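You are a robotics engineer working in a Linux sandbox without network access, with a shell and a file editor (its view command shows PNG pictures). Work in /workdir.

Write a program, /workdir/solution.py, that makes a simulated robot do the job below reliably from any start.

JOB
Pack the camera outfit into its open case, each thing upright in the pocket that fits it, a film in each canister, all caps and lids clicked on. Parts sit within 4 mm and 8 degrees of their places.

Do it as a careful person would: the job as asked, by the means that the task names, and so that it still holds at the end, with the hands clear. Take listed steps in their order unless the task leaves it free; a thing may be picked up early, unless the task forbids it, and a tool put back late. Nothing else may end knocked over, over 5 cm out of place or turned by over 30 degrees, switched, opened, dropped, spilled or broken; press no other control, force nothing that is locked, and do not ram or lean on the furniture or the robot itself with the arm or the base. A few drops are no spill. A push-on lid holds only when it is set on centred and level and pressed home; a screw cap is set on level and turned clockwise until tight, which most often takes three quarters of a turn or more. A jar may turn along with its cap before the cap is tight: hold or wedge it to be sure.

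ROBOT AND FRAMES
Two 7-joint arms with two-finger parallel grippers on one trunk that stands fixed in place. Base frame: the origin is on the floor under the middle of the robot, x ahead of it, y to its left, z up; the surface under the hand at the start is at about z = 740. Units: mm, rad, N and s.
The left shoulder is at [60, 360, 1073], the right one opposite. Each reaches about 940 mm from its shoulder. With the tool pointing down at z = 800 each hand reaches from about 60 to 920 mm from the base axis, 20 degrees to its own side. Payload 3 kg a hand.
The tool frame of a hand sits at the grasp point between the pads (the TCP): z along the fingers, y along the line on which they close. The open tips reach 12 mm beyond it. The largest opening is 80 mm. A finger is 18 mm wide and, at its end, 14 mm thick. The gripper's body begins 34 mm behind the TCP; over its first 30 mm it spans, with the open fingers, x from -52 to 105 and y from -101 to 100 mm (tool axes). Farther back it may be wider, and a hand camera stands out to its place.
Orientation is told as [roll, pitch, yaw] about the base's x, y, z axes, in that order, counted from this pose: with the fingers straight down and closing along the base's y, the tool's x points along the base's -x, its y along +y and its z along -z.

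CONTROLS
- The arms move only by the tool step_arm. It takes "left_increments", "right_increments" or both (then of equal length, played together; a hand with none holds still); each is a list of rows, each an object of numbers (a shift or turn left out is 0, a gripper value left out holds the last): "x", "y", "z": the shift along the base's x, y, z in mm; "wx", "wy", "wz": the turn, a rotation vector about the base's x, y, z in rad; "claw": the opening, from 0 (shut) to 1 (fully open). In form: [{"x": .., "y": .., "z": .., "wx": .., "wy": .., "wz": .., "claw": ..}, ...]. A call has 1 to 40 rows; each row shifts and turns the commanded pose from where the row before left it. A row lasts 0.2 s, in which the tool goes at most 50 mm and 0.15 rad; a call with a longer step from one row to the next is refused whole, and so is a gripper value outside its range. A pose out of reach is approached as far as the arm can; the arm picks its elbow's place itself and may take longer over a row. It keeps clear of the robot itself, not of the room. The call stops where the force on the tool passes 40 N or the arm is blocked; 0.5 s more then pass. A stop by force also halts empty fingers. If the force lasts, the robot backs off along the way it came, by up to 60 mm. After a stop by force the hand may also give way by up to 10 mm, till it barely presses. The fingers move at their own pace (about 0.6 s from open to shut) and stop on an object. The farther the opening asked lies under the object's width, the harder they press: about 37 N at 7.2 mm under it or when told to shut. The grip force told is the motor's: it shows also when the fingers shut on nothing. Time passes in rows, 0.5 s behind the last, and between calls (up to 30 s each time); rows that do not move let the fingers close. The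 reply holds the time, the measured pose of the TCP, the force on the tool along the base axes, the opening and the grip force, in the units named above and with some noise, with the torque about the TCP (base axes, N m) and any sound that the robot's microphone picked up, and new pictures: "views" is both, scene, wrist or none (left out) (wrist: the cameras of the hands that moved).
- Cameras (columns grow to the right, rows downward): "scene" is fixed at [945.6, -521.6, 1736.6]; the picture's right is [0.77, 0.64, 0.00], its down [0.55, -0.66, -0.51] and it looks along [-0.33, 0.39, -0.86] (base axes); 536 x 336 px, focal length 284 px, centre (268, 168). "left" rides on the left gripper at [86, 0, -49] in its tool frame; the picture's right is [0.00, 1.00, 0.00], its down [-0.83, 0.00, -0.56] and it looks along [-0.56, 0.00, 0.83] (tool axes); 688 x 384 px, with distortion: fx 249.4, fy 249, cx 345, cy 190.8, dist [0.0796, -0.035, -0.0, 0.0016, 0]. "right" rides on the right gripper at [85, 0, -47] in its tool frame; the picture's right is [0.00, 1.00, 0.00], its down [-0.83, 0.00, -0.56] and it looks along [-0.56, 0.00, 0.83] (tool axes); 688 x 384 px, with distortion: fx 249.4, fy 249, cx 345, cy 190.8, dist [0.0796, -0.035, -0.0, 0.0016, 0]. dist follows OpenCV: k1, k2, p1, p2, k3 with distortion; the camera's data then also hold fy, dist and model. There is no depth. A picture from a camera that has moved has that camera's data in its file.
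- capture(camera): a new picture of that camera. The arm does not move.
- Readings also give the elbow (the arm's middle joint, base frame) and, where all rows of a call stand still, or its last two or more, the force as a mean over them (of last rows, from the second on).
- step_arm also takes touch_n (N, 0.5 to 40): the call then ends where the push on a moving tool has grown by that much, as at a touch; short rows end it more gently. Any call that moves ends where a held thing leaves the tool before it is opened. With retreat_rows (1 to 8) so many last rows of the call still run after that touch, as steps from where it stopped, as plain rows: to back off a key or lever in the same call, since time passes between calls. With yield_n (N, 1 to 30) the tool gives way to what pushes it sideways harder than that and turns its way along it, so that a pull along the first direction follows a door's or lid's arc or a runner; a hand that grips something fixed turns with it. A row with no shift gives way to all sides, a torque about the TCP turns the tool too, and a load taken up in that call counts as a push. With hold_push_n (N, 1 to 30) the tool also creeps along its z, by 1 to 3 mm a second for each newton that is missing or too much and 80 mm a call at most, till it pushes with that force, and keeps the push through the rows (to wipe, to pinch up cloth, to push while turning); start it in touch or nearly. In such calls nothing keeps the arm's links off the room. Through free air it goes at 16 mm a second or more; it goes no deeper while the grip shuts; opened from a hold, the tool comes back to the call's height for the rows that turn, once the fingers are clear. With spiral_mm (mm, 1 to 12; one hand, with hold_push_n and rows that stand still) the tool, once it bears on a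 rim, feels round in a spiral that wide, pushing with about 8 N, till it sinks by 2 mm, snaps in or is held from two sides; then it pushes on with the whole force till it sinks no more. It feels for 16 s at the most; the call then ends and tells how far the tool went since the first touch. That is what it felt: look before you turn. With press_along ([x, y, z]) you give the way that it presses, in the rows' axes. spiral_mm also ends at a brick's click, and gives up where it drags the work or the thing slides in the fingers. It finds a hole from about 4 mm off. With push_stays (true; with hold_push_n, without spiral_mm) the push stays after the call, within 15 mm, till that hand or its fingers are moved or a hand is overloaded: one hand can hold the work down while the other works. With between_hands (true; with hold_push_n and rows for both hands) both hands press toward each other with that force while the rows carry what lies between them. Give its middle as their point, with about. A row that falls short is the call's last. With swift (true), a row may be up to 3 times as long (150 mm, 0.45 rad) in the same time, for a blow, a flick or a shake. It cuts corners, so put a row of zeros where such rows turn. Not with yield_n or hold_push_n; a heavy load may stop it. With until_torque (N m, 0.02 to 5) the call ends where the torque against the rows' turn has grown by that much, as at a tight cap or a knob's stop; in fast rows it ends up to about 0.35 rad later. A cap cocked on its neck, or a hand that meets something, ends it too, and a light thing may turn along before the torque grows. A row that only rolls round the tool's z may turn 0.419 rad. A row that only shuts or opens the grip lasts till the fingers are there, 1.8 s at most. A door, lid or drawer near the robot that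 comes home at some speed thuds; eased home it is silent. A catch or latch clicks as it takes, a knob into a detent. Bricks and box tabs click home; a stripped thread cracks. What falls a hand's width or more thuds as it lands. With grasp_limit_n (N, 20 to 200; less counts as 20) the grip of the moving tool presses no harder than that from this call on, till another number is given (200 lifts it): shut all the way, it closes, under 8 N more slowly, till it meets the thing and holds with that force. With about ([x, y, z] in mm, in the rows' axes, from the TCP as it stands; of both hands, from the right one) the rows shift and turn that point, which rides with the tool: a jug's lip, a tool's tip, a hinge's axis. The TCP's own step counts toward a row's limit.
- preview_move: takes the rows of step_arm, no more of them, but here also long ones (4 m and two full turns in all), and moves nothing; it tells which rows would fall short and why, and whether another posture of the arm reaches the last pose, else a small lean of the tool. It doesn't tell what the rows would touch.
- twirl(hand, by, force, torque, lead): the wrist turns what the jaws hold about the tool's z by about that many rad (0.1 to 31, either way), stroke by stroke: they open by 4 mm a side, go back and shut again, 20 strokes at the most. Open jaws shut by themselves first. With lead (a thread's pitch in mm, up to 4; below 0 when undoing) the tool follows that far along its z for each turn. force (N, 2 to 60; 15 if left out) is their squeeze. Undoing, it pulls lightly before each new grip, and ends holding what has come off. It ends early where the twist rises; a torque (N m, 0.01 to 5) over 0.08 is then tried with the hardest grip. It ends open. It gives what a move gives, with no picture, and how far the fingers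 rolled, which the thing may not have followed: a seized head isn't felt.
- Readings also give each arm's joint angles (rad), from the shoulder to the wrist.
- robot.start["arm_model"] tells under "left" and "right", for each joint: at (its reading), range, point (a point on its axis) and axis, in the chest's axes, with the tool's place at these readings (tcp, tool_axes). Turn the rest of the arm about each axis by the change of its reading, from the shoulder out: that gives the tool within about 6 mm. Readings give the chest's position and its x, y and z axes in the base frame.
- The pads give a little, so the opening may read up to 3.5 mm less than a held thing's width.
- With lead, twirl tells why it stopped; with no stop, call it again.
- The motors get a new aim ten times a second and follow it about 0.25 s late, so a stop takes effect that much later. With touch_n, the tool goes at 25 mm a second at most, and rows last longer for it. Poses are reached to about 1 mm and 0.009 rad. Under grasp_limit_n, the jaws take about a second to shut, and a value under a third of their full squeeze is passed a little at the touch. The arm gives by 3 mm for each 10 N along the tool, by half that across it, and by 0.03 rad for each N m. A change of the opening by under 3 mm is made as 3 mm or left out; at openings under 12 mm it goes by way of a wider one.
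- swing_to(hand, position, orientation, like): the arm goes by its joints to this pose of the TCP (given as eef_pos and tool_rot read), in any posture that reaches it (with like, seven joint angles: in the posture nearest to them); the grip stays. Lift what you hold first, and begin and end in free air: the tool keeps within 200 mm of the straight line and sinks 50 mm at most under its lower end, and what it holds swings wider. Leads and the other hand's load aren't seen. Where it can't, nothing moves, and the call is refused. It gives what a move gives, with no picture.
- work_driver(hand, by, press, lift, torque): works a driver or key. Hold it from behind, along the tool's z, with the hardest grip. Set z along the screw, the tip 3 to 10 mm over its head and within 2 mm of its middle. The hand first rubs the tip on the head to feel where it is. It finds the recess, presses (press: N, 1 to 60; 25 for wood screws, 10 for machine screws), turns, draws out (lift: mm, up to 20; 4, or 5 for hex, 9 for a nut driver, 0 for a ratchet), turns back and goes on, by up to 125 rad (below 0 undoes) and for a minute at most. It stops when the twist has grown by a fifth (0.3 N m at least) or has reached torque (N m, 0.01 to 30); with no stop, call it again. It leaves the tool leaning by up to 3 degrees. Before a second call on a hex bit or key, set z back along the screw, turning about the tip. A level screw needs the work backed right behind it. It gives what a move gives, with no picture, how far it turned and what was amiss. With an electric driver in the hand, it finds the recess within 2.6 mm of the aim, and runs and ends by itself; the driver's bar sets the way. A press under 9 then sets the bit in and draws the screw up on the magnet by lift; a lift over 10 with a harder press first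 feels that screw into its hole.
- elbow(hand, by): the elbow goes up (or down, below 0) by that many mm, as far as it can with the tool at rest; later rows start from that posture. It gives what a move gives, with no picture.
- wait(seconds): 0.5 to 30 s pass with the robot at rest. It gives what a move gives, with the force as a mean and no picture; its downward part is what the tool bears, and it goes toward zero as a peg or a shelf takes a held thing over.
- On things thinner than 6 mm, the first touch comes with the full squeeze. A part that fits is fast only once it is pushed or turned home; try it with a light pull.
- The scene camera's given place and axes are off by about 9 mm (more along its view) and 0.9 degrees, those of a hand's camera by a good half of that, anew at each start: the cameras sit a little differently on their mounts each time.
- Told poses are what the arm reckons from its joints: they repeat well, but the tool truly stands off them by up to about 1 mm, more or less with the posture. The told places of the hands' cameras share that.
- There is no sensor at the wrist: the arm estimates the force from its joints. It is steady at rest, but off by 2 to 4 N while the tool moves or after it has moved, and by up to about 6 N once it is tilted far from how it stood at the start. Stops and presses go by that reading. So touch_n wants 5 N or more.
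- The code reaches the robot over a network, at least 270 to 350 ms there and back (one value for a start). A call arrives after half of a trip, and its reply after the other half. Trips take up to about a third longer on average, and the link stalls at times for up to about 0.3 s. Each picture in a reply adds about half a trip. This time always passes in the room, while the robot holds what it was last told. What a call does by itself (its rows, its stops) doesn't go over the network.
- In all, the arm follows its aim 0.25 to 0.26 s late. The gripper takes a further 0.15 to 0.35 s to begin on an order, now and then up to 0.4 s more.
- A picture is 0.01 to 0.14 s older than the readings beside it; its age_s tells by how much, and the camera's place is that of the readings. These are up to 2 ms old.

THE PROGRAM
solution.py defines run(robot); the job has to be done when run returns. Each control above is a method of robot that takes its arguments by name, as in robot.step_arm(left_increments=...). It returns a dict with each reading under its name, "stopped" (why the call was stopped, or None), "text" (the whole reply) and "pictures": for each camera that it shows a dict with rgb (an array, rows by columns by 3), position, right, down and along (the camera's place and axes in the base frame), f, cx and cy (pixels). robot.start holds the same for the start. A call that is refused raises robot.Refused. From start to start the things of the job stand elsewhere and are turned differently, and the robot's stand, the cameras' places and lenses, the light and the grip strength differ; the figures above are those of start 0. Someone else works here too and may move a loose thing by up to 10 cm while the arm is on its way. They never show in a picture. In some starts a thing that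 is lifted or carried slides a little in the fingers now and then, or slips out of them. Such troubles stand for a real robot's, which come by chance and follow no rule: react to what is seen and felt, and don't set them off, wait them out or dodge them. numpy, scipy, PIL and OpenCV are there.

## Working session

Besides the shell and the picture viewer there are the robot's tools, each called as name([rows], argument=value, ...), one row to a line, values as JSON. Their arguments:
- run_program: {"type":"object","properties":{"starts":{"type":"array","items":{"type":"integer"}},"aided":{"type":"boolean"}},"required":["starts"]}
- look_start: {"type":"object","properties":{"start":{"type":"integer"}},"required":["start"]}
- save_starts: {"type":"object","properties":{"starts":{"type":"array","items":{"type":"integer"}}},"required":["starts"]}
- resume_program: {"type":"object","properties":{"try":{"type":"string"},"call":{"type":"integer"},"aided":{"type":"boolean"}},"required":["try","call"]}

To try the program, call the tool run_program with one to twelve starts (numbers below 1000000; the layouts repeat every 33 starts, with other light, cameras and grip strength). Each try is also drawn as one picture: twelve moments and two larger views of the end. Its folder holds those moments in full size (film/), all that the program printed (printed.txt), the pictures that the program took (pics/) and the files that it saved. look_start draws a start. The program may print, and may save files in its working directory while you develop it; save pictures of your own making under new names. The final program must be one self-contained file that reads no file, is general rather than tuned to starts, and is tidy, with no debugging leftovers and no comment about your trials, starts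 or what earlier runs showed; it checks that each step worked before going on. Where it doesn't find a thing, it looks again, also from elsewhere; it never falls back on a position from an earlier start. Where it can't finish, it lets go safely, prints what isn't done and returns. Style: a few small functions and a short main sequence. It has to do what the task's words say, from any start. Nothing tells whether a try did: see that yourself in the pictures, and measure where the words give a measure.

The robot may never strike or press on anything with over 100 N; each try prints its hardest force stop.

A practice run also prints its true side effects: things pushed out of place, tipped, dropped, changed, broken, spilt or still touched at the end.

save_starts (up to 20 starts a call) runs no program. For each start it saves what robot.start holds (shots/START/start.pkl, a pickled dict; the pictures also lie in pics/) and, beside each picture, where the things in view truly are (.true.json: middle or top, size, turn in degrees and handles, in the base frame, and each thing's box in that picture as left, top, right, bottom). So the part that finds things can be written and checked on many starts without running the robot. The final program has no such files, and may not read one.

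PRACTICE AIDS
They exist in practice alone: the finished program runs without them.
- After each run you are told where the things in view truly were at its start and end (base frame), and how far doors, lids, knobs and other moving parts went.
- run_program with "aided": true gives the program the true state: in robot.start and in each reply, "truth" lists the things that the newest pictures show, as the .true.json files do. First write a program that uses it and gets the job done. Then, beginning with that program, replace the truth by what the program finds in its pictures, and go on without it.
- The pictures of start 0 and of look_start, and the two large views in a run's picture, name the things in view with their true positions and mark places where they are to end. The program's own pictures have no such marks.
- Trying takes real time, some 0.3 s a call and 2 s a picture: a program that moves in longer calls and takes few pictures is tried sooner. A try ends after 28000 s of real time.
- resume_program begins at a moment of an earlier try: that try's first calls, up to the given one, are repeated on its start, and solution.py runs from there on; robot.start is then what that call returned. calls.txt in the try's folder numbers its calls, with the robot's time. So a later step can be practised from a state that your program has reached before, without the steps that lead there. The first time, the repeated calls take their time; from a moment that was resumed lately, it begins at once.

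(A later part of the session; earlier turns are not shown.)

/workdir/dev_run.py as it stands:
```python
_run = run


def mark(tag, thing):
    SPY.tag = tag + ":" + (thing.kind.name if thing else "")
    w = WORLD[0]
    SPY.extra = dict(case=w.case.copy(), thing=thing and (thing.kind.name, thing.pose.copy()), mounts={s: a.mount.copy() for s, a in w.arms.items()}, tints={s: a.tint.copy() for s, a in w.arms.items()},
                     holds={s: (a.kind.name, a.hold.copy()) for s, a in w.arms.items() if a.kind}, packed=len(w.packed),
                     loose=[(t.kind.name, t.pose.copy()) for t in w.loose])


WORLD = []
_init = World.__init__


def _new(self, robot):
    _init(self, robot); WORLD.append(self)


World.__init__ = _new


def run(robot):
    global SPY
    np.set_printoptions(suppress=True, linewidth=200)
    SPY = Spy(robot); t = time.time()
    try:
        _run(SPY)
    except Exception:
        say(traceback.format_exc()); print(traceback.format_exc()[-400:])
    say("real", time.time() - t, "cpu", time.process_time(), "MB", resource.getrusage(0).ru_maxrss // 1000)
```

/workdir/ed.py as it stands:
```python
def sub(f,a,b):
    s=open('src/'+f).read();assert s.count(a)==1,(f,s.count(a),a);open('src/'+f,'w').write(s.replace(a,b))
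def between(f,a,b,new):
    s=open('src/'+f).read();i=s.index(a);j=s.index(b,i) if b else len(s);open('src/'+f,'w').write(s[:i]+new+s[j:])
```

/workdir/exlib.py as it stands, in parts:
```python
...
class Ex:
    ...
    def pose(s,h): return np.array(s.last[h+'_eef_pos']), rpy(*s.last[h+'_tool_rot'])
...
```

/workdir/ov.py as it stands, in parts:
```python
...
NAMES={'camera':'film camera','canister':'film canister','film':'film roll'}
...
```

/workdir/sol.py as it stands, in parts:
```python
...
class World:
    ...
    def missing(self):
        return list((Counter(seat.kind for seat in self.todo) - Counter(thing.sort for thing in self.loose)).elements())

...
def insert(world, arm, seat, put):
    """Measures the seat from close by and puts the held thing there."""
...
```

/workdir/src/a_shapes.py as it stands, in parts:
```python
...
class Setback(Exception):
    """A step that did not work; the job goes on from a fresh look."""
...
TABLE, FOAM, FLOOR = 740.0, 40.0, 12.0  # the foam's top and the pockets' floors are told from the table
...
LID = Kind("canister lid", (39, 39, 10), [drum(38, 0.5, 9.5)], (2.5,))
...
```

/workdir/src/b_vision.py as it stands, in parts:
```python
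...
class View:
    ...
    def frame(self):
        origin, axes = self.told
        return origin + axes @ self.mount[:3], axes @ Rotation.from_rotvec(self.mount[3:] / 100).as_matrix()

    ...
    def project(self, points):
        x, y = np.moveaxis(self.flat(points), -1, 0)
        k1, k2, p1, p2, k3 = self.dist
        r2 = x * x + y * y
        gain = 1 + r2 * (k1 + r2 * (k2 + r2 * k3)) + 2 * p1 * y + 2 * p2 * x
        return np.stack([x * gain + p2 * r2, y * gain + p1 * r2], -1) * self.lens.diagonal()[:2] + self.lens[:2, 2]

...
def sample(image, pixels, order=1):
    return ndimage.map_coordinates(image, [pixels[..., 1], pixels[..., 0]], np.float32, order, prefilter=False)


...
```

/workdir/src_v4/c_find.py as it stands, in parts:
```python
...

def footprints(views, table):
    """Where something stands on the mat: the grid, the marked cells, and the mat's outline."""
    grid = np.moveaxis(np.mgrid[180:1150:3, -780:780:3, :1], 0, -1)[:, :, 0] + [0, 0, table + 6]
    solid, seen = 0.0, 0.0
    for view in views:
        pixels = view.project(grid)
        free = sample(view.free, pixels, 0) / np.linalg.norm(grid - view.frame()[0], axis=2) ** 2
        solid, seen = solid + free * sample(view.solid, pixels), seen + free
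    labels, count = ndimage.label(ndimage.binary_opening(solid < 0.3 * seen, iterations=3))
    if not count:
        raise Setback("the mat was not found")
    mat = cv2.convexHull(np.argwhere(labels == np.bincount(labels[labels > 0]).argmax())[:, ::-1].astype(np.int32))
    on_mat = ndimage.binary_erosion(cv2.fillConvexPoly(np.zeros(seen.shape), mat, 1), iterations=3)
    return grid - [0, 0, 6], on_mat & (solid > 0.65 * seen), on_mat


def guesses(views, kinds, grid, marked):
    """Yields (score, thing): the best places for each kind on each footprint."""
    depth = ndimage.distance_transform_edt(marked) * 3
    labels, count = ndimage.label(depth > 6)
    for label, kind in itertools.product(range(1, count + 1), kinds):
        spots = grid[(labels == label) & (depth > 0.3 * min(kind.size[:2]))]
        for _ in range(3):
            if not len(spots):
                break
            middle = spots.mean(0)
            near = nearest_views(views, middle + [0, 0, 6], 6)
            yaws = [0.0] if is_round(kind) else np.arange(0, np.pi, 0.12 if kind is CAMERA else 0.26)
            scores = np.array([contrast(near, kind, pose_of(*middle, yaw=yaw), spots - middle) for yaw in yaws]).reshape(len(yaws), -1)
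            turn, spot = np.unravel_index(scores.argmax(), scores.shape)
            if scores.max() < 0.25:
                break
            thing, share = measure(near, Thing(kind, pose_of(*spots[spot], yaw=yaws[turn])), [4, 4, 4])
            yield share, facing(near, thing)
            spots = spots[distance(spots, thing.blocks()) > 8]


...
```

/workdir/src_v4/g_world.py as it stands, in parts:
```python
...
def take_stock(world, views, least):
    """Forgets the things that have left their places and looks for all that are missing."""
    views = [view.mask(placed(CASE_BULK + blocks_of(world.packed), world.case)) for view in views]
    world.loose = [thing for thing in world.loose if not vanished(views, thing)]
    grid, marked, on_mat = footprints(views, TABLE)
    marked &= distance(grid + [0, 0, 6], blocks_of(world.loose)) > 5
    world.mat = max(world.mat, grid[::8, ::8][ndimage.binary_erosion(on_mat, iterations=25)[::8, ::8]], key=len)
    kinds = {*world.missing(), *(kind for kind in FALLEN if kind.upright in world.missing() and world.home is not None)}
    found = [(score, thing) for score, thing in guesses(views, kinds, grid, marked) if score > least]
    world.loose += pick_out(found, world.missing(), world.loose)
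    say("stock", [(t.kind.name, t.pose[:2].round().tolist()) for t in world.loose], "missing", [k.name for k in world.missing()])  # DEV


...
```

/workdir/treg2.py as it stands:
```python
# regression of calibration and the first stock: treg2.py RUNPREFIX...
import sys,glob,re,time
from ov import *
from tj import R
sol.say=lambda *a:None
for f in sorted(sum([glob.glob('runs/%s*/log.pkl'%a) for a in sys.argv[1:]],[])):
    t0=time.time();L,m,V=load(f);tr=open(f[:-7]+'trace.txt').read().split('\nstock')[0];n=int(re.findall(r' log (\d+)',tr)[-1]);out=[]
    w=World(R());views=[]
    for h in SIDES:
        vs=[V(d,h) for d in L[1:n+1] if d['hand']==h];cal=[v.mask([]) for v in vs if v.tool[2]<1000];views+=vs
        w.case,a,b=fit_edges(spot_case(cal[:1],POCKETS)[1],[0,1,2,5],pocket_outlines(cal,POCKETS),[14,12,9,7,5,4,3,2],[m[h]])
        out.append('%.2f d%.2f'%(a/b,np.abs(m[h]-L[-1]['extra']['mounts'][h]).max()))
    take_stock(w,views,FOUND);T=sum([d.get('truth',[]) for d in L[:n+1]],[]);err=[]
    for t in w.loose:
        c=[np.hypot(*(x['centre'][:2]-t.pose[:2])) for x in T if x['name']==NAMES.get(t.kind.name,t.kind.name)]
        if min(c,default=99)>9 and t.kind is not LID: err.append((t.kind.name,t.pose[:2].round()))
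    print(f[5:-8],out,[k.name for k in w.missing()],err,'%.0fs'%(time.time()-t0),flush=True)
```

View /workdir/view/a.png

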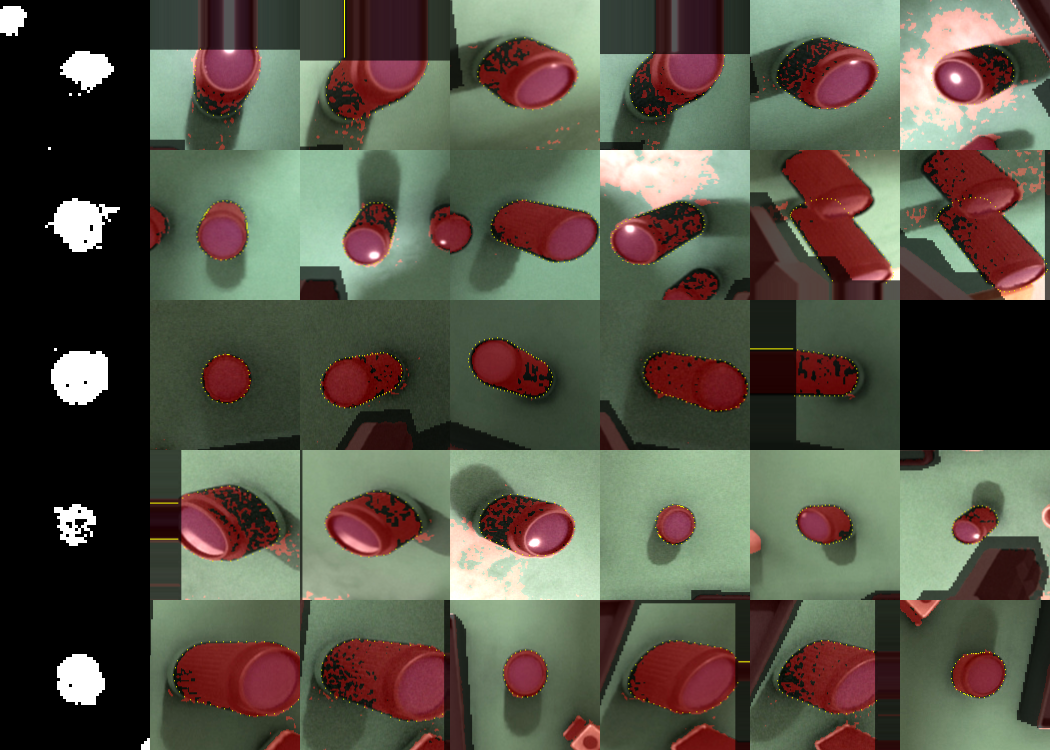

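```bash
cd /workdir && cat > /tmp/e6.py <<'EOF'
import sys; sys.path.insert(0,'/workdir')
from ed import *
between('c_find.py','def footprints(','def guesses(','''def solidity(views, grid):
    """How far the views, the near ones most, show something other than the mat at each point."""
    solid, seen = 1e-12, 2e-12
    for view in views:
        pixels = view.project(grid)
        free = sample(view.free, pixels, 0) / np.linalg.norm(grid - view.frame()[0], axis=2) ** 2
        solid, seen = solid + free * sample(view.solid, pixels), seen + free
    return ndimage.gaussian_filter(solid / seen, 1)


def footprints(views):
    """Where something stands on the mat: a grid on the table, its marked cells, and those on the mat."""
    grid = np.moveaxis(np.mgrid[180:1150:3, -780:780:3, :1], 0, -1)[:, :, 0] + [0, 0, TABLE]
    low, high = (solidity(views, grid + [0, 0, height]) for height in (6, 30))
    labels, count = ndimage.label(ndimage.binary_opening(low < 0.3, iterations=3))
    if not count:
        raise Setback("the mat was not found")
    mat = cv2.convexHull(np.argwhere(labels == np.bincount(labels[labels > 0]).argmax())[:, ::-1].astype(np.int32))
    on_mat = ndimage.binary_erosion(cv2.fillConvexPoly(np.zeros(low.shape), mat, 1), iterations=3)
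    return grid, on_mat & (np.maximum(low, high) > 0.65), on_mat


''')
sub('g_world.py','footprints(views, TABLE)','footprints(views)')
s=open('treg2.py').read()
s=s.replace("sol.say=lambda *a:None","""sol.say=lambda *a:None
F=[];_p=sol.pick_out
def spy(found,w,k): F[:]=found;return _p(found,w,k)
sol.pick_out=spy
def off(t): return min([np.hypot(*(x['centre'][:2]-t.pose[:2])) for x in T if x['name']==NAMES.get(t.kind.name,t.kind.name)],default=99)""")
s=s.replace(" and t.kind is not LID","").replace("print(f[5:-8],out,","""good=sorted((round(float(s),2),t.kind.name) for s,t in F if t in w.loose)[:2];bad=sorted([(round(float(s),2),t.kind.name,min(T,key=lambda x:np.hypot(*(x['centre'][:2]-t.pose[:2])))['name']) for s,t in F if off(t)>9])[-1:]
    print(f[5:-8].replace('start',''),good,bad,""")
open('treg2.py','w').write(s)
EOF
python3 /tmp/e6.py; sh build.sh; export OMP_NUM_THREADS=1; (python3 treg2.py 024 025_start15 > /tmp/a.txt 2>&1 &); python3 treg2.py 026 025_start16 2>&1 | tr -d "'" | cut -c1-190; sleep 20; tr -d "'" < /tmp/a.txt | cut -c1-190
```

```text
025_160 [(0.43, short lens), (0.46, long lens)] [(0.93, canister lid, film roll)] [] [(canister lid, array([ 722., -417.])), (canister lid, array([ 522., -513.]))] 25s
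025_161 [(0.35, medium lens), (0.44, long lens)] [(0.93, canister lid, film roll)] [] [(canister lid, array([ 640., -551.])), (canister lid, array([ 778., -349.]))] 23s
025_162 [(0.65, medium lens), (0.66, medium lens cap)] [(0.92, canister lid, film canister)] [] [(canister lid, array([ 907., -202.])), (canister lid, array([ 578., -380.]))] 25s
025_163 [(0.64, short lens), (0.67, canister)] [(0.92, canister lid, canister lid)] [] [(canister lid, array([ 793., -359.])), (canister lid, array([ 681., -156.]))] 24s
025_164 [(0.51, camera), (0.52, light meter)] [(0.84, canister lid, film canister)] [] [(canister lid, array([ 908., -173.]))] 21s
026_158 [(0.58, camera), (0.61, small lens cap)] [(0.92, canister lid, film roll)] [] [(canister lid, array([ 572., -289.]))] 25s
026_164 [(0.52, camera), (0.55, light meter)] [(0.87, canister lid, film canister)] [] [(canister lid, array([ 908., -174.]))] 22s
026_165 [(0.68, camera), (0.68, short lens)] [(0.44, light meter, flash unit)] [] [] 24s
026_166 [(0.5, medium lens cap), (0.53, canister)] [(0.71, canister lid, small lens cap)] [] [(canister lid, array([ 687., -137.]))] 24s
026_167 [(0.56, camera), (0.66, canister)] [(0.94, canister lid, film roll)] [] [(canister lid, array([ 562., -268.])), (canister lid, array([416.,  70.]))] 29s
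026_168 [(0.64, short lens), (0.66, large lens cap)] [(0.91, canister lid, medium lens cap)] [] [(canister lid, array([ 626., -257.])), (canister lid, array([ 453., -459.]))] 26s
026_170 [(0.35, medium lens), (0.37, long lens)] [(0.9, canister lid, film roll)] [] [(canister lid, array([ 685., -397.])), (canister lid, array([ 782., -356.]))] 23s
026_172 [(0.43, short lens), (0.51, long lens)] [(0.86, canister lid, film roll)] [] [(canister lid, array([ 843., -144.])), (canister lid, array([ 736., -174.]))] 26s
026_174 [(0.39, short lens), (0.47, long lens)] [(0.87, canister lid, film canister)] [] [(canister lid, array([ 874., -331.])), (canister lid, array([ 413., -109.]))] 24s
026_176 [(0.38, medium lens), (0.46, long lens)] [(0.81, canister lid, medium lens cap)] [] [(canister lid, array([ 615., -313.])), (canister lid, array([730., -87.]))] 25s
024_108 [(0.63, camera), (0.69, large lens cap)] [(0.46, light meter, film roll)] [] [] 26s
024_115 [(0.42, short lens), (0.51, long lens)] [(0.88, canister lid, film roll)] [] [(canister lid, array([ 547., -344.]))] 25s
024_135 [(0.55, camera), (0.58, medium lens cap)] [(0.86, canister lid, canister lid)] [] [(canister lid, array([ 453., -460.])), (canister lid, array([ 626., -257.]))] 25s
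024_138 [(0.58, medium lens cap), (0.6, camera)] [(0.94, canister lid, medium lens cap)] [] [(canister lid, array([ 445., -113.])), (canister lid, array([ 605., -391.]))] 23s
024_144 [(0.47, short lens), (0.55, medium lens)] [(0.94, canister lid, film canister)] [] [(canister lid, array([ 666., -498.])), (canister lid, array([ 896., -199.]))] 25s
024_150 [(0.53, medium lens cap), (0.58, canister lid)] [(0.96, canister lid, film roll)] [] [(canister lid, array([ 681., -445.])), (canister lid, array([ 662., -188.]))] 27s
024_151 [(0.38, long lens), (0.44, short lens)] [(0.92, canister lid, film roll)] [] [(canister lid, array([ 704., -294.])), (canister lid, array([ 551., -117.]))] 23s
024_152 [(0.61, film), (0.61, short lens)] [(0.94, canister lid, film canister)] [] [(canister lid, array([ 890., -400.]))] 25s
024_154 [(0.38, camera), (0.56, flash unit)] [(0.92, canister lid, medium lens cap)] [] [(canister lid, array([ 575., -381.])), (canister lid, array([ 602., -304.]))] 31s
024_155 [(0.51, camera), (0.55, short lens)] [(0.9, canister lid, film canister)] [] [(canister lid, array([ 857., -307.])), (canister lid, array([465., 139.]))] 30s
025_152 [(0.6, film), (0.62, short lens)] [(0.96, canister lid, film canister)] [canister lid] [(canister lid, array([ 890., -400.]))] 24s
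025_156 [(0.66, medium lens), (0.67, long lens)] [(0.95, canister lid, small lens cap)] [] [(canister lid, array([ 737., -413.])), (canister lid, array([ 859., -251.]))] 26s
025_157 [(0.6, camera), (0.7, medium lens cap)] [(0.95, canister lid, large lens cap)] [] [(canister lid, array([ 661., -530.])), (canister lid, array([ 419., -180.]))] 26s
025_158 [(0.62, camera), (0.63, short lens)] [(0.9, canister lid, film roll)] [] [(canister lid, array([ 572., -289.]))] 26s
025_159 [(0.56, short lens), (0.61, long lens)] [(0.93, canister lid, film roll)] [] [(canister lid, array([ 692., -644.])), (canister lid, array([ 704., -435.]))] 25s
```

```bash
cd /workdir && python3 - <<'EOF'
s=open('treg2.py').read()
i=s.index('    good=sorted')
s=s[:i]+'''    S={t:s for s,t in F if t in w.loose};M=[]
    for s,t in F:
        if t in S: continue
        on=[u for u in S if np.hypot(*(u.pose-t.pose)[:2])<25]
        if any(u.kind is t.kind for u in on): continue
        M.append((round(float(max([min([S[u] for u in S if u.kind is t.kind],default=0)]+[S[u] for u in on])-s),2),round(float(s),2),t.kind.name,[u.kind.name for u in on]))
    print(f[5:-8].replace('start',''),'least',round(min(S.values()),2),'margin',min(M),'missing',[k.name for k in w.missing()],[e for e in err if 'lid' not in e[0]],flush=True)
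'''
open('treg2.py','w').write(s)
EOF
export OMP_NUM_THREADS=1; (python3 treg2.py 021 022_start10 025_start152 025_start161 > /tmp/a.txt 2>&1 &); python3 treg2.py 023 026_start17 024_start15 2>&1 | tr -d "'" | cut -c1-130; sleep 20; tr -d "'" < /tmp/a.txt | cut -c1-130; grep -m1 "^stock" runs/025_start152/trace.txt | grep -o "'canister lid', [^)]*"
```

```text
Still running in the background as job /tmp/bash_jobs.1000/b0ffef813011 (pid 5516).
```

```bash
cd /workdir && cut -c1-200 /tmp/bash_jobs.1000/b0ffef813011/stdout | head -60; cat /tmp/bash_jobs.1000/b0ffef813011/stderr | head; ls; cat build.sh dev.sh; wc -l src/*
```

```text
023_106 least 0.5 margin (0.16, 0.35, short lens, [medium lens]) missing [] []
023_108 least 0.65 margin (0.42, 0.46, canister, [flash unit]) missing [] []
023_135 least 0.49 margin (0.29, 0.32, canister, [light meter]) missing [] []
023_138 least 0.56 margin (0.35, 0.39, canister, [film]) missing [] []
023_142 least 0.39 margin (0.27, 0.34, medium lens cap, [small lens cap]) missing [] []
023_143 least 0.52 margin (0.09, 0.51, camera, []) missing [] []
023_144 least 0.47 margin (0.34, 0.3, small lens cap, [medium lens]) missing [] []
023_145 least 0.58 margin (0.19, 0.39, camera, []) missing [] []
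023_149 least 0.44 margin (0.34, 0.37, flash unit, [canister]) missing [] []
023_150 least 0.44 margin (0.2, 0.37, canister lid, [canister]) missing [] []
024_150 least 0.53 margin (0.24, 0.4, canister lid, [canister]) missing [] []
024_151 least 0.38 margin (0.29, 0.33, large lens cap, [medium lens cap]) missing [] []
024_152 least 0.61 margin (0.39, 0.37, film, [canister]) missing [] []
024_154 least 0.38 margin (0.06, 0.32, camera, []) missing [] []
024_155 least 0.51 margin (0.05, 0.46, camera, []) missing [] []
026_170 least 0.35 margin (0.29, 0.39, small lens cap, [medium lens cap]) missing [] []
026_172 least 0.43 margin (0.3, 0.31, medium lens, [long lens]) missing [] []
026_174 least 0.39 margin (0.17, 0.31, medium lens, [long lens]) missing [] []
026_176 least 0.38 margin (0.16, 0.3, medium lens, [long lens]) missing [] []
021_24 least 0.53 margin (0.43, 0.3, medium lens, [medium lens cap]) missing [] []
021_25 least 0.47 margin (0.26, 0.31, canister, []) missing [] []
021_26 least 0.45 margin (0.14, 0.35, canister, [short lens]) missing [] []
021_27 least 0.56 margin (0.32, 0.32, short lens, [medium lens]) missing [] []
021_28 least 0.5 margin (0.21, 0.32, flash unit, [long lens]) missing [] []
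021_29 least 0.59 margin (0.41, 0.3, large lens cap, [small lens cap]) missing [] []
021_30 least 0.51 margin (0.32, 0.4, medium lens, [long lens]) missing [] []
021_31 least 0.5 margin (0.29, 0.35, film, []) missing [] []
021_71 least 0.62 margin (0.36, 0.36, small lens cap, [medium lens cap]) missing [] []
021_80 least 0.52 margin (0.37, 0.49, medium lens cap, [large lens cap]) missing [] []
022_100 least 0.61 margin (0.3, 0.52, camera, []) missing [] []
022_101 least 0.7 margin (0.41, 0.32, medium lens, [long lens]) missing [] []
022_103 least 0.5 margin (0.21, 0.32, camera, []) missing [] []
022_106 least 0.5 margin (0.22, 0.32, short lens, [medium lens]) missing [] []
022_107 least 0.58 margin (0.27, 0.31, large lens cap, [small lens cap]) missing [] []
022_108 least 0.57 margin (0.37, 0.31, film, [canister]) missing [] []
025_152 least 0.6 margin (0.47, 0.34, film, [canister]) missing [canister lid] []
025_161 least 0.35 margin (0.16, 0.39, camera, []) missing [] []
'canister lid', [890.0, -400.0]
'canister lid', [537.0, -499.0]
'canister lid', [449.0, -174.0]
ba.py
build.sh
cases.pkl
cases.py
collect.py
dev.sh
dev_collect.py
dev_head.py
dev_run.py
dev_x.py
dev_y.py
ed.py
exlib.py
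exp1.py
geo.py
hs.py
kin.py
mont.py
o1.txt
o2.txt
ov.py
pics
reach.py
rect.py
runs
sheet.py
shots
sol.py
solution.py
src
src_v1
src_v2
src_v3
src_v4
start0
survey.py
t1.py
t2.py
tb.py
tc.py
tc2.py
tc3.py
tc4.py
tc5.py
tc6.py
tc7.py
td.py
tf.py
tg.py
th.py
tj.out
tj.py
tj2.py
tk.py
tl.py
tm.py
tn.py
to.py
tp.py
tq.py
tq1.py
tr.py
treg.py
treg2.py
ts.py
tt.py
tv.py
tw.py
view
x_a.npy
cat src/[a-z]_*.py > sol.py
sh build.sh; cat sol.py dev_head.py dev_run.py > solution.py
  231 src/a_shapes.py
  192 src/b_vision.py
  137 src/c_find.py
   92 src/d_plan.py
   71 src/e_grips.py
  152 src/f_arm.py
  104 src/g_world.py
  155 src/h_handle.py
  284 src/i_job.py
 1418 total
```

```bash
cd /workdir && cat src/a_shapes.py src/b_vision.py
```

```text
"""Packs the camera outfit into its open case.

The hand cameras are calibrated on the case's pockets and the table is surveyed for the known shapes.
Then one thing after the other is measured from close by, carried along a clear path and seated by touch.
Lengths are in mm and angles in rad. A pose is [x, y, z, roll, pitch, yaw] in the base frame.
"""
import itertools
from collections import Counter, namedtuple
from dataclasses import dataclass
from functools import cached_property

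import cv2
import numpy as np
from scipy import ndimage
from scipy.sparse.csgraph import dijkstra
from scipy.spatial.transform import Rotation


class Setback(Exception):
    """A step that did not work; the job goes on from a fresh look."""


# ---------------------------------------------------------------- geometry

Block = namedtuple("Block", "centre half radius axes")


def pose_of(x=0.0, y=0.0, z=0.0, pitch=0.0, yaw=0.0):
    return np.array([x, y, z, 0.0, pitch, yaw])


def axes_of(pose):
    return Rotation.from_euler("xyz", pose[..., 3:]).as_matrix()


def to_base(pose, points):
    return points @ axes_of(pose).T + pose[:3]


def compose(outer, inner):
    """The pose that inner, given in the frame of outer, has; its yaw runs on beyond half a turn."""
    turn = Rotation.from_matrix(axes_of(outer) @ axes_of(inner)).as_euler("xyz")
    yaw = outer[5] + inner[5]
    return np.r_[to_base(outer, inner[:3]), turn[:2], yaw + wrap(turn[2] - yaw)]


def inverse(pose):
    turn = Rotation.from_matrix(axes_of(pose).T).as_euler("xyz")
    return np.r_[-pose[:3] @ axes_of(pose), turn[:2], wrap(turn[2] + pose[5]) - pose[5]]


def unit(vectors):
    return vectors / (np.linalg.norm(vectors, axis=-1, keepdims=True) + 1e-12)


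def wrap(angle):
    return (angle + np.pi) % (2 * np.pi) - np.pi


def box(xs, ys, zs, radius=0.0):
    """A block between the given bounds; radius rounds its upright edges."""
    bounds = np.array([xs, ys, zs], float)
    return Block(bounds.mean(1), np.ptp(bounds, axis=1) / 2, radius, np.eye(3))


def drum(diameter, low, high):
    r = diameter / 2
    return box((-r, r), (-r, r), (low, high), r)


def circle(radius, height):
    angles = np.arange(36) * np.pi / 18
    return np.c_[radius * np.cos(angles), radius * np.sin(angles), np.full(36, height)]


def placed(blocks, pose):
    return [Block(to_base(pose, b.centre), b.half, b.radius, axes_of(pose) @ b.axes) for b in blocks]


def distance(points, blocks):
    """Signed distance from each point to the nearest block."""
    nearest = np.full(points.shape[:-1], np.inf)
    for b in blocks:
        x, y, z = np.moveaxis(np.abs((points - b.centre) @ b.axes) - b.half + [b.radius, b.radius, 0], -1, 0)
        side = np.hypot(x.clip(0), y.clip(0)) + np.maximum(x, y).clip(None, 0) - b.radius
        nearest = np.minimum(nearest, np.hypot(side.clip(0), z.clip(0)) + np.maximum(side, z).clip(None, 0))
    return nearest


def corners(block):
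    angles = np.arange(32) * np.pi / 16 + np.pi / 32
    ring = np.c_[np.cos(angles), np.sin(angles)]
    ring = np.unique(np.sign(ring) * (block.half[:2] - block.radius) + ring * block.radius, axis=0)
    points = [(x, y, z) for x, y in ring for z in (-block.half[2], block.half[2])]
    return np.array(points) @ block.axes.T + block.centre


def beads(block, size):
    """Rows of [x, y, z, radius]: small balls that stand for the block in tests of clearance."""
    r = min(size, block.half.min())
    grid = np.array(list(itertools.product(*[np.linspace(r - h, h - r, int(np.ceil((h - r) / (0.8 * r))) + 1) for h in block.half])))
    core = block.half[:2] - max(block.radius, r)
    out = grid[:, :2] - grid[:, :2].clip(-core, core)
    grid[:, :2] -= out - unit(out) * np.linalg.norm(out, axis=1, keepdims=True).clip(0, max(block.radius - r, 0))
    return np.c_[grid @ block.axes.T + block.centre, np.full(len(grid), r)]


# ---------------------------------------------------------------- the outfit and its case

TABLE, FOAM, FLOOR = 740.0, 40.0, 12.0  # the foam's top and the pockets' floors are told from the table


@dataclass(eq=False)
class Kind:
    name: str
    size: tuple
    look: list  # blocks whose hull is what shows against the mat
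    grips: tuple  # how far above its foot the fingers may end
    pale: tuple = ()  # spots that are paler than those at its other end
    extras: tuple = ()  # blocks that jut out of it
    upright: "Kind" = None  # of a fallen thing: what it is once it stands again


def bevelled(x, y, low, high, bevel):
    cut = 0.6 * bevel
    return [box((-x, x), (-y, y), (low + cut, high - cut), bevel), box((cut - x, x - cut), (cut - y, y - cut), (low, high), bevel - cut)]


def lens(name, width, height, grips):
    return Kind(name, (width, width, height), [drum(width - 0.6, 8, height - 8.5), drum(width - 8.5, 8, height)], grips, [(0, 0, 3)])


def cap(name, width):
    return Kind(name, (width, width, 12), [drum(width - 0.5, 0.6, 11.5)], (2.5,))


CAMERA = Kind("camera", (128, 34, 68), bevelled(63.5, 16.5, 2.4, 69, 3.8), (43, 50), [(25, y, 75) for y in (-4, 0, 4)],
              (box((-15, 39), (-29, 0), (4, 58)), box((-8, 32), (-16, 16), (60, 86)), box((-58, 58), (-9, 9), (60, 77))))
METER = Kind("light meter", (22, 52, 72), bevelled(11, 26, 0, 72, 4), (45, 52), [(0, 0, 58)])
FLASH = Kind("flash unit", (32, 40, 82), bevelled(15.8, 19.6, 0.5, 81.2, 3.2), (54, 62), [(0, 0, 66)])
CANISTER = Kind("canister", (33, 33, 53), [drum(33, 1, 53)], (34,), [(0, 0, 0)])
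FILM = Kind("film", (24, 24, 42), [drum(23.5, 2.5, 41.5), drum(11, 3, 46.5)], (33,), [(0, 0, 35)])
LID = Kind("canister lid", (39, 39, 10), [drum(38, 0.5, 9.5)], (2.5,))
LENSES = [lens("short lens", 45, 44, (30,)), lens("medium lens", 52, 60, (35,)), lens("long lens", 58, 88, (56, 64))]
CAPS = [cap("small lens cap", 45), cap("medium lens cap", 52), cap("large lens cap", 58)]
COVERS = [LID, *CAPS]

# Pockets as (thing, x, y, yaw) in the frame of the case, whose lid stands open on its +x side.
POCKETS = [(CANISTER, -48, -82, 0), (CANISTER, -48, -32, 0), (CANISTER, -48, 18, 0),
           (LENSES[0], -48, -136, 0), (LENSES[1], 44, -125, 0), (LENSES[2], 44, -36, 0),
           (CAMERA, 50, 88, -np.pi / 2), (FLASH, -48, 80, np.pi / 2), (METER, -48, 140, np.pi / 2)]
CAMERA_POCKET = [(-65, -18), (-16, -18), (-16, -30), (40, -30), (40, -18), (65, -18), (65, 18), (-65, 18)]
CHAMFER = 2.2

LID_POSE = pose_of(103, 0, 53, pitch=0.169)
CASE_BULK = [box((-98, 100), (-174, 174), (0, 52)), box((-127, -98), (-50, 50), (15, 45)),
             *placed([box((0, 64), (-174, 174), (0, 197))], LID_POSE)]
CASE_PARTS = [box((-98, 100), (-174, 174), (0, FOAM - 5)), CASE_BULK[1],
              *[box(xs, (-174, 174), (0, 52)) for xs in ((-100, -94), (94, 104))],
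              *[box((-98, 100), ys, (0, 52)) for ys in ((-175, -170), (170, 175))],
              *placed([box((52, 64), (-174, 174), (0, 197)), box((0, 64), (-174, 174), (192, 197)),
                       box((0, 64), (-174, 174), (0, 5)), box((0, 64), (-175, -170), (0, 197)),
                       box((0, 64), (170, 175), (0, 197))], LID_POSE)]


def is_round(kind):
    return kind.size[0] == kind.size[1]


def parts(kind):
    x, y, height = kind.size
    return [box((-x / 2, x / 2), (-y / 2, y / 2), (0, height), x / 2 * is_round(kind)), *kind.extras]


def lying(kind, turn):
    """The kind on its side, with its top toward +x."""
    x, y, height = kind.size
    thick, wide = (y, x) if turn else (x, y)
    look = placed(placed(kind.look, pose_of(yaw=turn)), pose_of(-height / 2, 0, thick / 2, pitch=np.pi / 2))
    level = kind.pale[0][2]
    ring = np.array([spot for a in (-0.5, 0.5) for b in (-0.15, 0, 0.15) for spot in ((0, a, b), (0, b, a))]) * (1 if level else 0.4)
    pale = ring * [0, wide, thick] + [level - height / 2, 0, thick / 2]
    return Kind("fallen " + kind.name, (height, wide, thick), look, (max(thick / 2 - 9, 2.5),), pale, upright=kind)


def upturned(kind):
    return Kind("upturned " + kind.name, kind.size, kind.look, kind.grips, upright=kind)


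FALLEN = [lying(kind, 0) for kind in (CANISTER, FILM, FLASH, METER, *LENSES)] + [lying(kind, np.pi / 2) for kind in (FLASH, METER)]


def pocket_rim(kind, x, y, yaw):
    """The corners of a pocket's mouth, anticlockwise; a round one's lie at the foot of its chamfer."""
    a, b = np.array(kind.size[:2]) / 2 + 1
    rim = CAMERA_POCKET if kind is CAMERA else [(-a, -b), (a, -b), (a, b), (-a, b)]
    return to_base(pose_of(x, y, FOAM, yaw=yaw), circle(a, -CHAMFER) if is_round(kind) else np.c_[rim, np.zeros(len(rim))])


@dataclass(eq=False)
class Thing:
    kind: Kind
    pose: np.ndarray  # of the middle of its foot

    @property
    def sort(self):
        return self.kind.upright or self.kind

    def blocks(self):
        return placed(parts(self.kind), self.pose)


def blocks_of(things):
    return [block for thing in things for block in thing.blocks()]


def in_pocket(things, place):
    return [thing for thing in things if np.array_equal(thing.pose[:2], place[:2])]


def seats():
    """Where each thing ends, in the frame of the case and in the order of packing. A film is let go inside its canister."""
    for kind, x, y, yaw in POCKETS:
        stack = [(kind, 0)]
        if kind is CANISTER:
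            stack += [(FILM, 24), (LID, 47)]
        if kind in LENSES:
            stack += [(CAPS[LENSES.index(kind)], kind.size[2] - 8)]
        yield from (Thing(part, pose_of(x, y, FLOOR + z, yaw=yaw)) for part, z in stack)


# ---------------------------------------------------------------- pictures


def fingers(opening):
    """Both fingers in the frame of the hand's pose, whose z points back to the wrist and whose -x to the camera."""
    steps = [(9, 0, 14, -12, 7), (10, 5, 20, 7, 17), (11, 11, 27, 17, 36)]
    return [box((-x, x), (side * (opening / 2 + near), side * (opening / 2 + far)), (low, high))
            for side in (-1, 1) for x, near, far, low, high in steps]


class View:
    """A picture of an arm's camera. The arm's mount corrects the camera's told place, and its tint the colour cast."""

    def __init__(self, picture, arm):
        self.told = np.array(picture["position"], float), np.array([picture[k] for k in ("right", "down", "along")]).T
        self.rgb, self.mount, self.tint, self.tool, self.opening = picture["rgb"], arm.mount, arm.tint, arm.pose, arm.width
        self.lens = np.array([[picture["f"], 0, picture["cx"] - 0.5], [0, picture["fy"], picture["cy"] - 0.5], [0, 0, 1]])
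        self.dist = np.array(picture["dist"], float)
        self.free = np.ones(self.rgb.shape[:2], np.uint8)

    def plane(self, red=0.0, green=0.0, blue=0.0):
        return cv2.GaussianBlur(self.rgb @ np.float32(self.tint * [red, green, blue]), (0, 0), 0.7)

    @cached_property
    def blue(self):
        return self.plane(blue=1)

    @cached_property
    def greenness(self):
        return self.plane(green=1) - np.maximum(self.plane(red=1), self.plane(blue=1))

    @cached_property
    def solid(self):
        """0 on the green mat, 1 on all else."""
        return np.clip(1.6 - 16 * self.greenness / (self.plane(green=1) + 15), 0, 1)

    def frame(self):
        origin, axes = self.told
        return origin + axes @ self.mount[:3], axes @ Rotation.from_rotvec(self.mount[3:] / 100).as_matrix()

    def flat(self, points):
        """Undistorted picture coordinates; what is far out of view is kept from folding back into it."""
        origin, axes = self.frame()
        local = (points - origin) @ axes
        return local[..., :2] / np.maximum(local[..., 2:], np.linalg.norm(local[..., :2], axis=-1, keepdims=True) / 1.7)

    def project(self, points):
        x, y = np.moveaxis(self.flat(points), -1, 0)
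        k1, k2, p1, p2, k3 = self.dist
        r2 = x * x + y * y
        gain = 1 + r2 * (k1 + r2 * (k2 + r2 * k3)) + 2 * p1 * y + 2 * p2 * x
        return np.stack([x * gain + p2 * r2, y * gain + p1 * r2], -1) * self.lens.diagonal()[:2] + self.lens[:2, 2]

    def colour(self, points):
        return np.median([sample(self.rgb[..., k], self.project(points)) for k in range(3)], axis=1)

    def mask(self, blocks):
        """Marks the pixels in which neither these blocks nor the fingers show."""
        origin, axes = self.frame()
        height, width = self.free.shape
        pixels = np.mgrid[:width:2, :height:2].T.reshape(-1, 1, 2) + 0.5
        rays = np.c_[cv2.undistortPoints(pixels, self.lens, self.dist)[:, 0], np.ones(len(pixels))] @ axes.T
        hit = np.zeros(len(rays), bool)
        for b in blocks + placed(fingers(self.opening), self.tool):
            start, way = (origin - b.centre) @ b.axes, rays @ b.axes + 1e-9
            middle, span = -start / way, (b.half + 2) / np.abs(way)
            hit |= (middle - span).max(1).clip(0) < (middle + span).min(1)
        self.free = np.uint8(~hit).reshape(height // 2, -1).repeat(2, 0).repeat(2, 1)
        self.free[:4] = self.free[-4:] = self.free[:, :4] = self.free[:, -4:] = 0
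        return self


def sample(image, pixels, order=1):
    return ndimage.map_coordinates(image, [pixels[..., 1], pixels[..., 0]], np.float32, order, prefilter=False)


def along(loop, spacing):
    """Probes round a closed line: pairs of a point and one a little farther on."""
    steps = np.roll(loop, -1, 0) - loop
    ends = np.cumsum(np.linalg.norm(steps, axis=1))
    marks = np.arange(spacing / 2, ends[-1], spacing)
    side = np.searchsorted(ends, marks)
    ways = unit(steps[side])
    points = loop[side] + steps[side] - ways * (ends[side] - marks)[:, None]
    return np.stack([points, points + ways / 2])


def across(view, probes):
    """The probes' pixels and the outward normals there."""
    pixels, ahead = view.project(probes)
    return pixels, unit(ahead - pixels)[..., ::-1] * [-1, 1]


def silhouette(view, kind, pose, spacing=3.0):
    """Probes, in the thing's own frame, on its outline as this view sees it, except where something juts out of it."""
    def flat(points):
        return np.float32(view.flat(to_base(pose, points)))
    points = np.vstack([corners(b) for b in kind.look])
    probes = along(points[cv2.convexHull(flat(points), clockwise=True, returnPoints=False)[:, 0]], spacing)
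    for hull in (cv2.convexHull(flat(corners(extra))) for extra in kind.extras):
        probes = probes[:, [cv2.pointPolygonTest(hull, point, False) < 0 for point in flat(probes[0])]]
    return probes


def find_edges(view, image, probes, radius):
    """Where the image rises most steeply across each probe: which were found, their pixels and their normals."""
    pixels, normals = across(view, probes)
    steps = np.arange(-radius - 0.5, radius + 0.6, 0.25)
    line = pixels[:, None] + normals[:, None] * steps[:, None]
    slope = ndimage.gaussian_filter1d(sample(image, line), 2, order=1) * 4
    peak = slope[:, 1:-1].argmax(1) + 1
    before, best, after = (slope[np.arange(len(peak)), peak + k] for k in (-1, 0, 1))
    shift = steps[peak] + (before - after) / np.minimum(before - 2 * best + after, -1e-6) / 8
    seen = sample(view.free, line).min(1) > 0.99
    found = seen & (best > 1.0) & (best >= np.maximum(before, after))
    return seen, found, pixels + normals * np.where(found, shift, 0)[:, None], normals


def refine(misses, values, scale, tolerance):
    """One Gauss-Newton step that makes the misses small and gives little weight to those far beyond the tolerance."""
    gaps, change = misses(values), np.zeros(len(values))
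    slopes = np.transpose([misses(values + step) - gaps for step in np.diag(scale / 1000)]) * 1000
    for _ in range(10):
        weights = 1 / np.hypot(1, (gaps + slopes @ change) / tolerance)
        change = np.linalg.lstsq(slopes * weights[:, None], -gaps * weights, rcond=None)[0]
    return values + change * scale


def fit_edges(pose, free, outlines, radii, mounts=(), doubt=30.0):
    """Moves the free parts of a pose, and any mounts, till the outlines lie on the pictures' edges.

    outlines(pose) yields (view, image, probes). Returns the pose and how many of the visible probes agree, of how many.
    """
    pose, n = pose.copy(), len(free)
    first = np.r_[pose[free], np.zeros(6 * len(mounts))]
    scale = np.r_[np.array([1, 1, 0.1, 0.02, 0.02, 0.02])[free] * doubt, np.tile([10, 10, 10, 1, 1, 1], len(mounts))]

    def misses(values):
        pose[free] = values[:n]
        for mount, part in zip(mounts, values[n:].reshape(-1, 6)):
            mount[:] = part
        gaps = [((view.project(to_base(pose, points)) - edges) * normals).sum(1) for view, points, edges, normals in matches]
        return np.concatenate(gaps + [(values - first) / scale])

    values = np.r_[pose[free], np.ravel(mounts)]
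    for radius in radii:
        matches, visible = [], 0
        for view, image, probes in outlines(pose):
            seen, found, edges, normals = find_edges(view, image, to_base(pose, probes), radius)
            matches.append((view, probes[0, found], edges[found], normals[found]))
            visible += seen.sum()
        values = refine(misses, values, scale, radius / 5)
        gaps = misses(values)[:-len(values)]
    return pose, (np.abs(gaps) < 1.0).sum(), visible


# ---------------------------------------------------------------- finding the case


def spot_case(views, pockets):
    """The rough pose of the case: where the pattern of its pockets shows best in a picture laid flat."""
    template = np.ones((89, 165), np.float32)
    for pocket in pockets:
        cv2.fillPoly(template, [np.int32((pocket_rim(*pocket)[:, 1::-1] + [164, 88]) / 2 + 0.5)], 0)
    grid = np.moveaxis(np.mgrid[350:1000:2, -560:560:2, :1], 0, -1)[:, :, 0] + [0, 0, TABLE + FOAM]
    found = []
    for view, yaw in itertools.product(views, np.arange(-0.2, 0.21, 0.05)):
        turned = cv2.warpAffine(template, cv2.getRotationMatrix2D((82, 44), np.degrees(yaw), 1), (165, 89), borderValue=1)
        scores = cv2.matchTemplate(sample(view.blue, view.project(grid)), turned, cv2.TM_CCOEFF_NORMED)
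        _, score, _, (column, row) = cv2.minMaxLoc(scores)
        found.append((score, pose_of(*grid[row + 44, column + 82, :2], TABLE, yaw=yaw)))
    return max(found, key=lambda f: f[0])


def foam_tint(view, case):
    """The gains of red, green and blue that make the foam between the pockets grey."""
    colour = view.colour(to_base(case, np.linspace([0, -140, FOAM], [0, 140, FOAM], 60))) + 1
    return colour[1] / colour


def pocket_outlines(views, pockets):
    """For fit_edges: the mouths of these pockets, without the part of a round one that hides its chamfer."""
    def outlines(pose):
        for view, pocket in itertools.product(views, pockets):
            probes = along(pocket_rim(*pocket), 4.0)
            point, ahead = to_base(pose, probes)
            sight = view.frame()[0] - point
            steep = (sight * np.cross(unit(ahead - point), [0, 0, 1])).sum(1) < 0.7 * sight[:, 2]
            yield view, view.blue, probes[:, steep | (not is_round(pocket[0]))]
    return outlines
```

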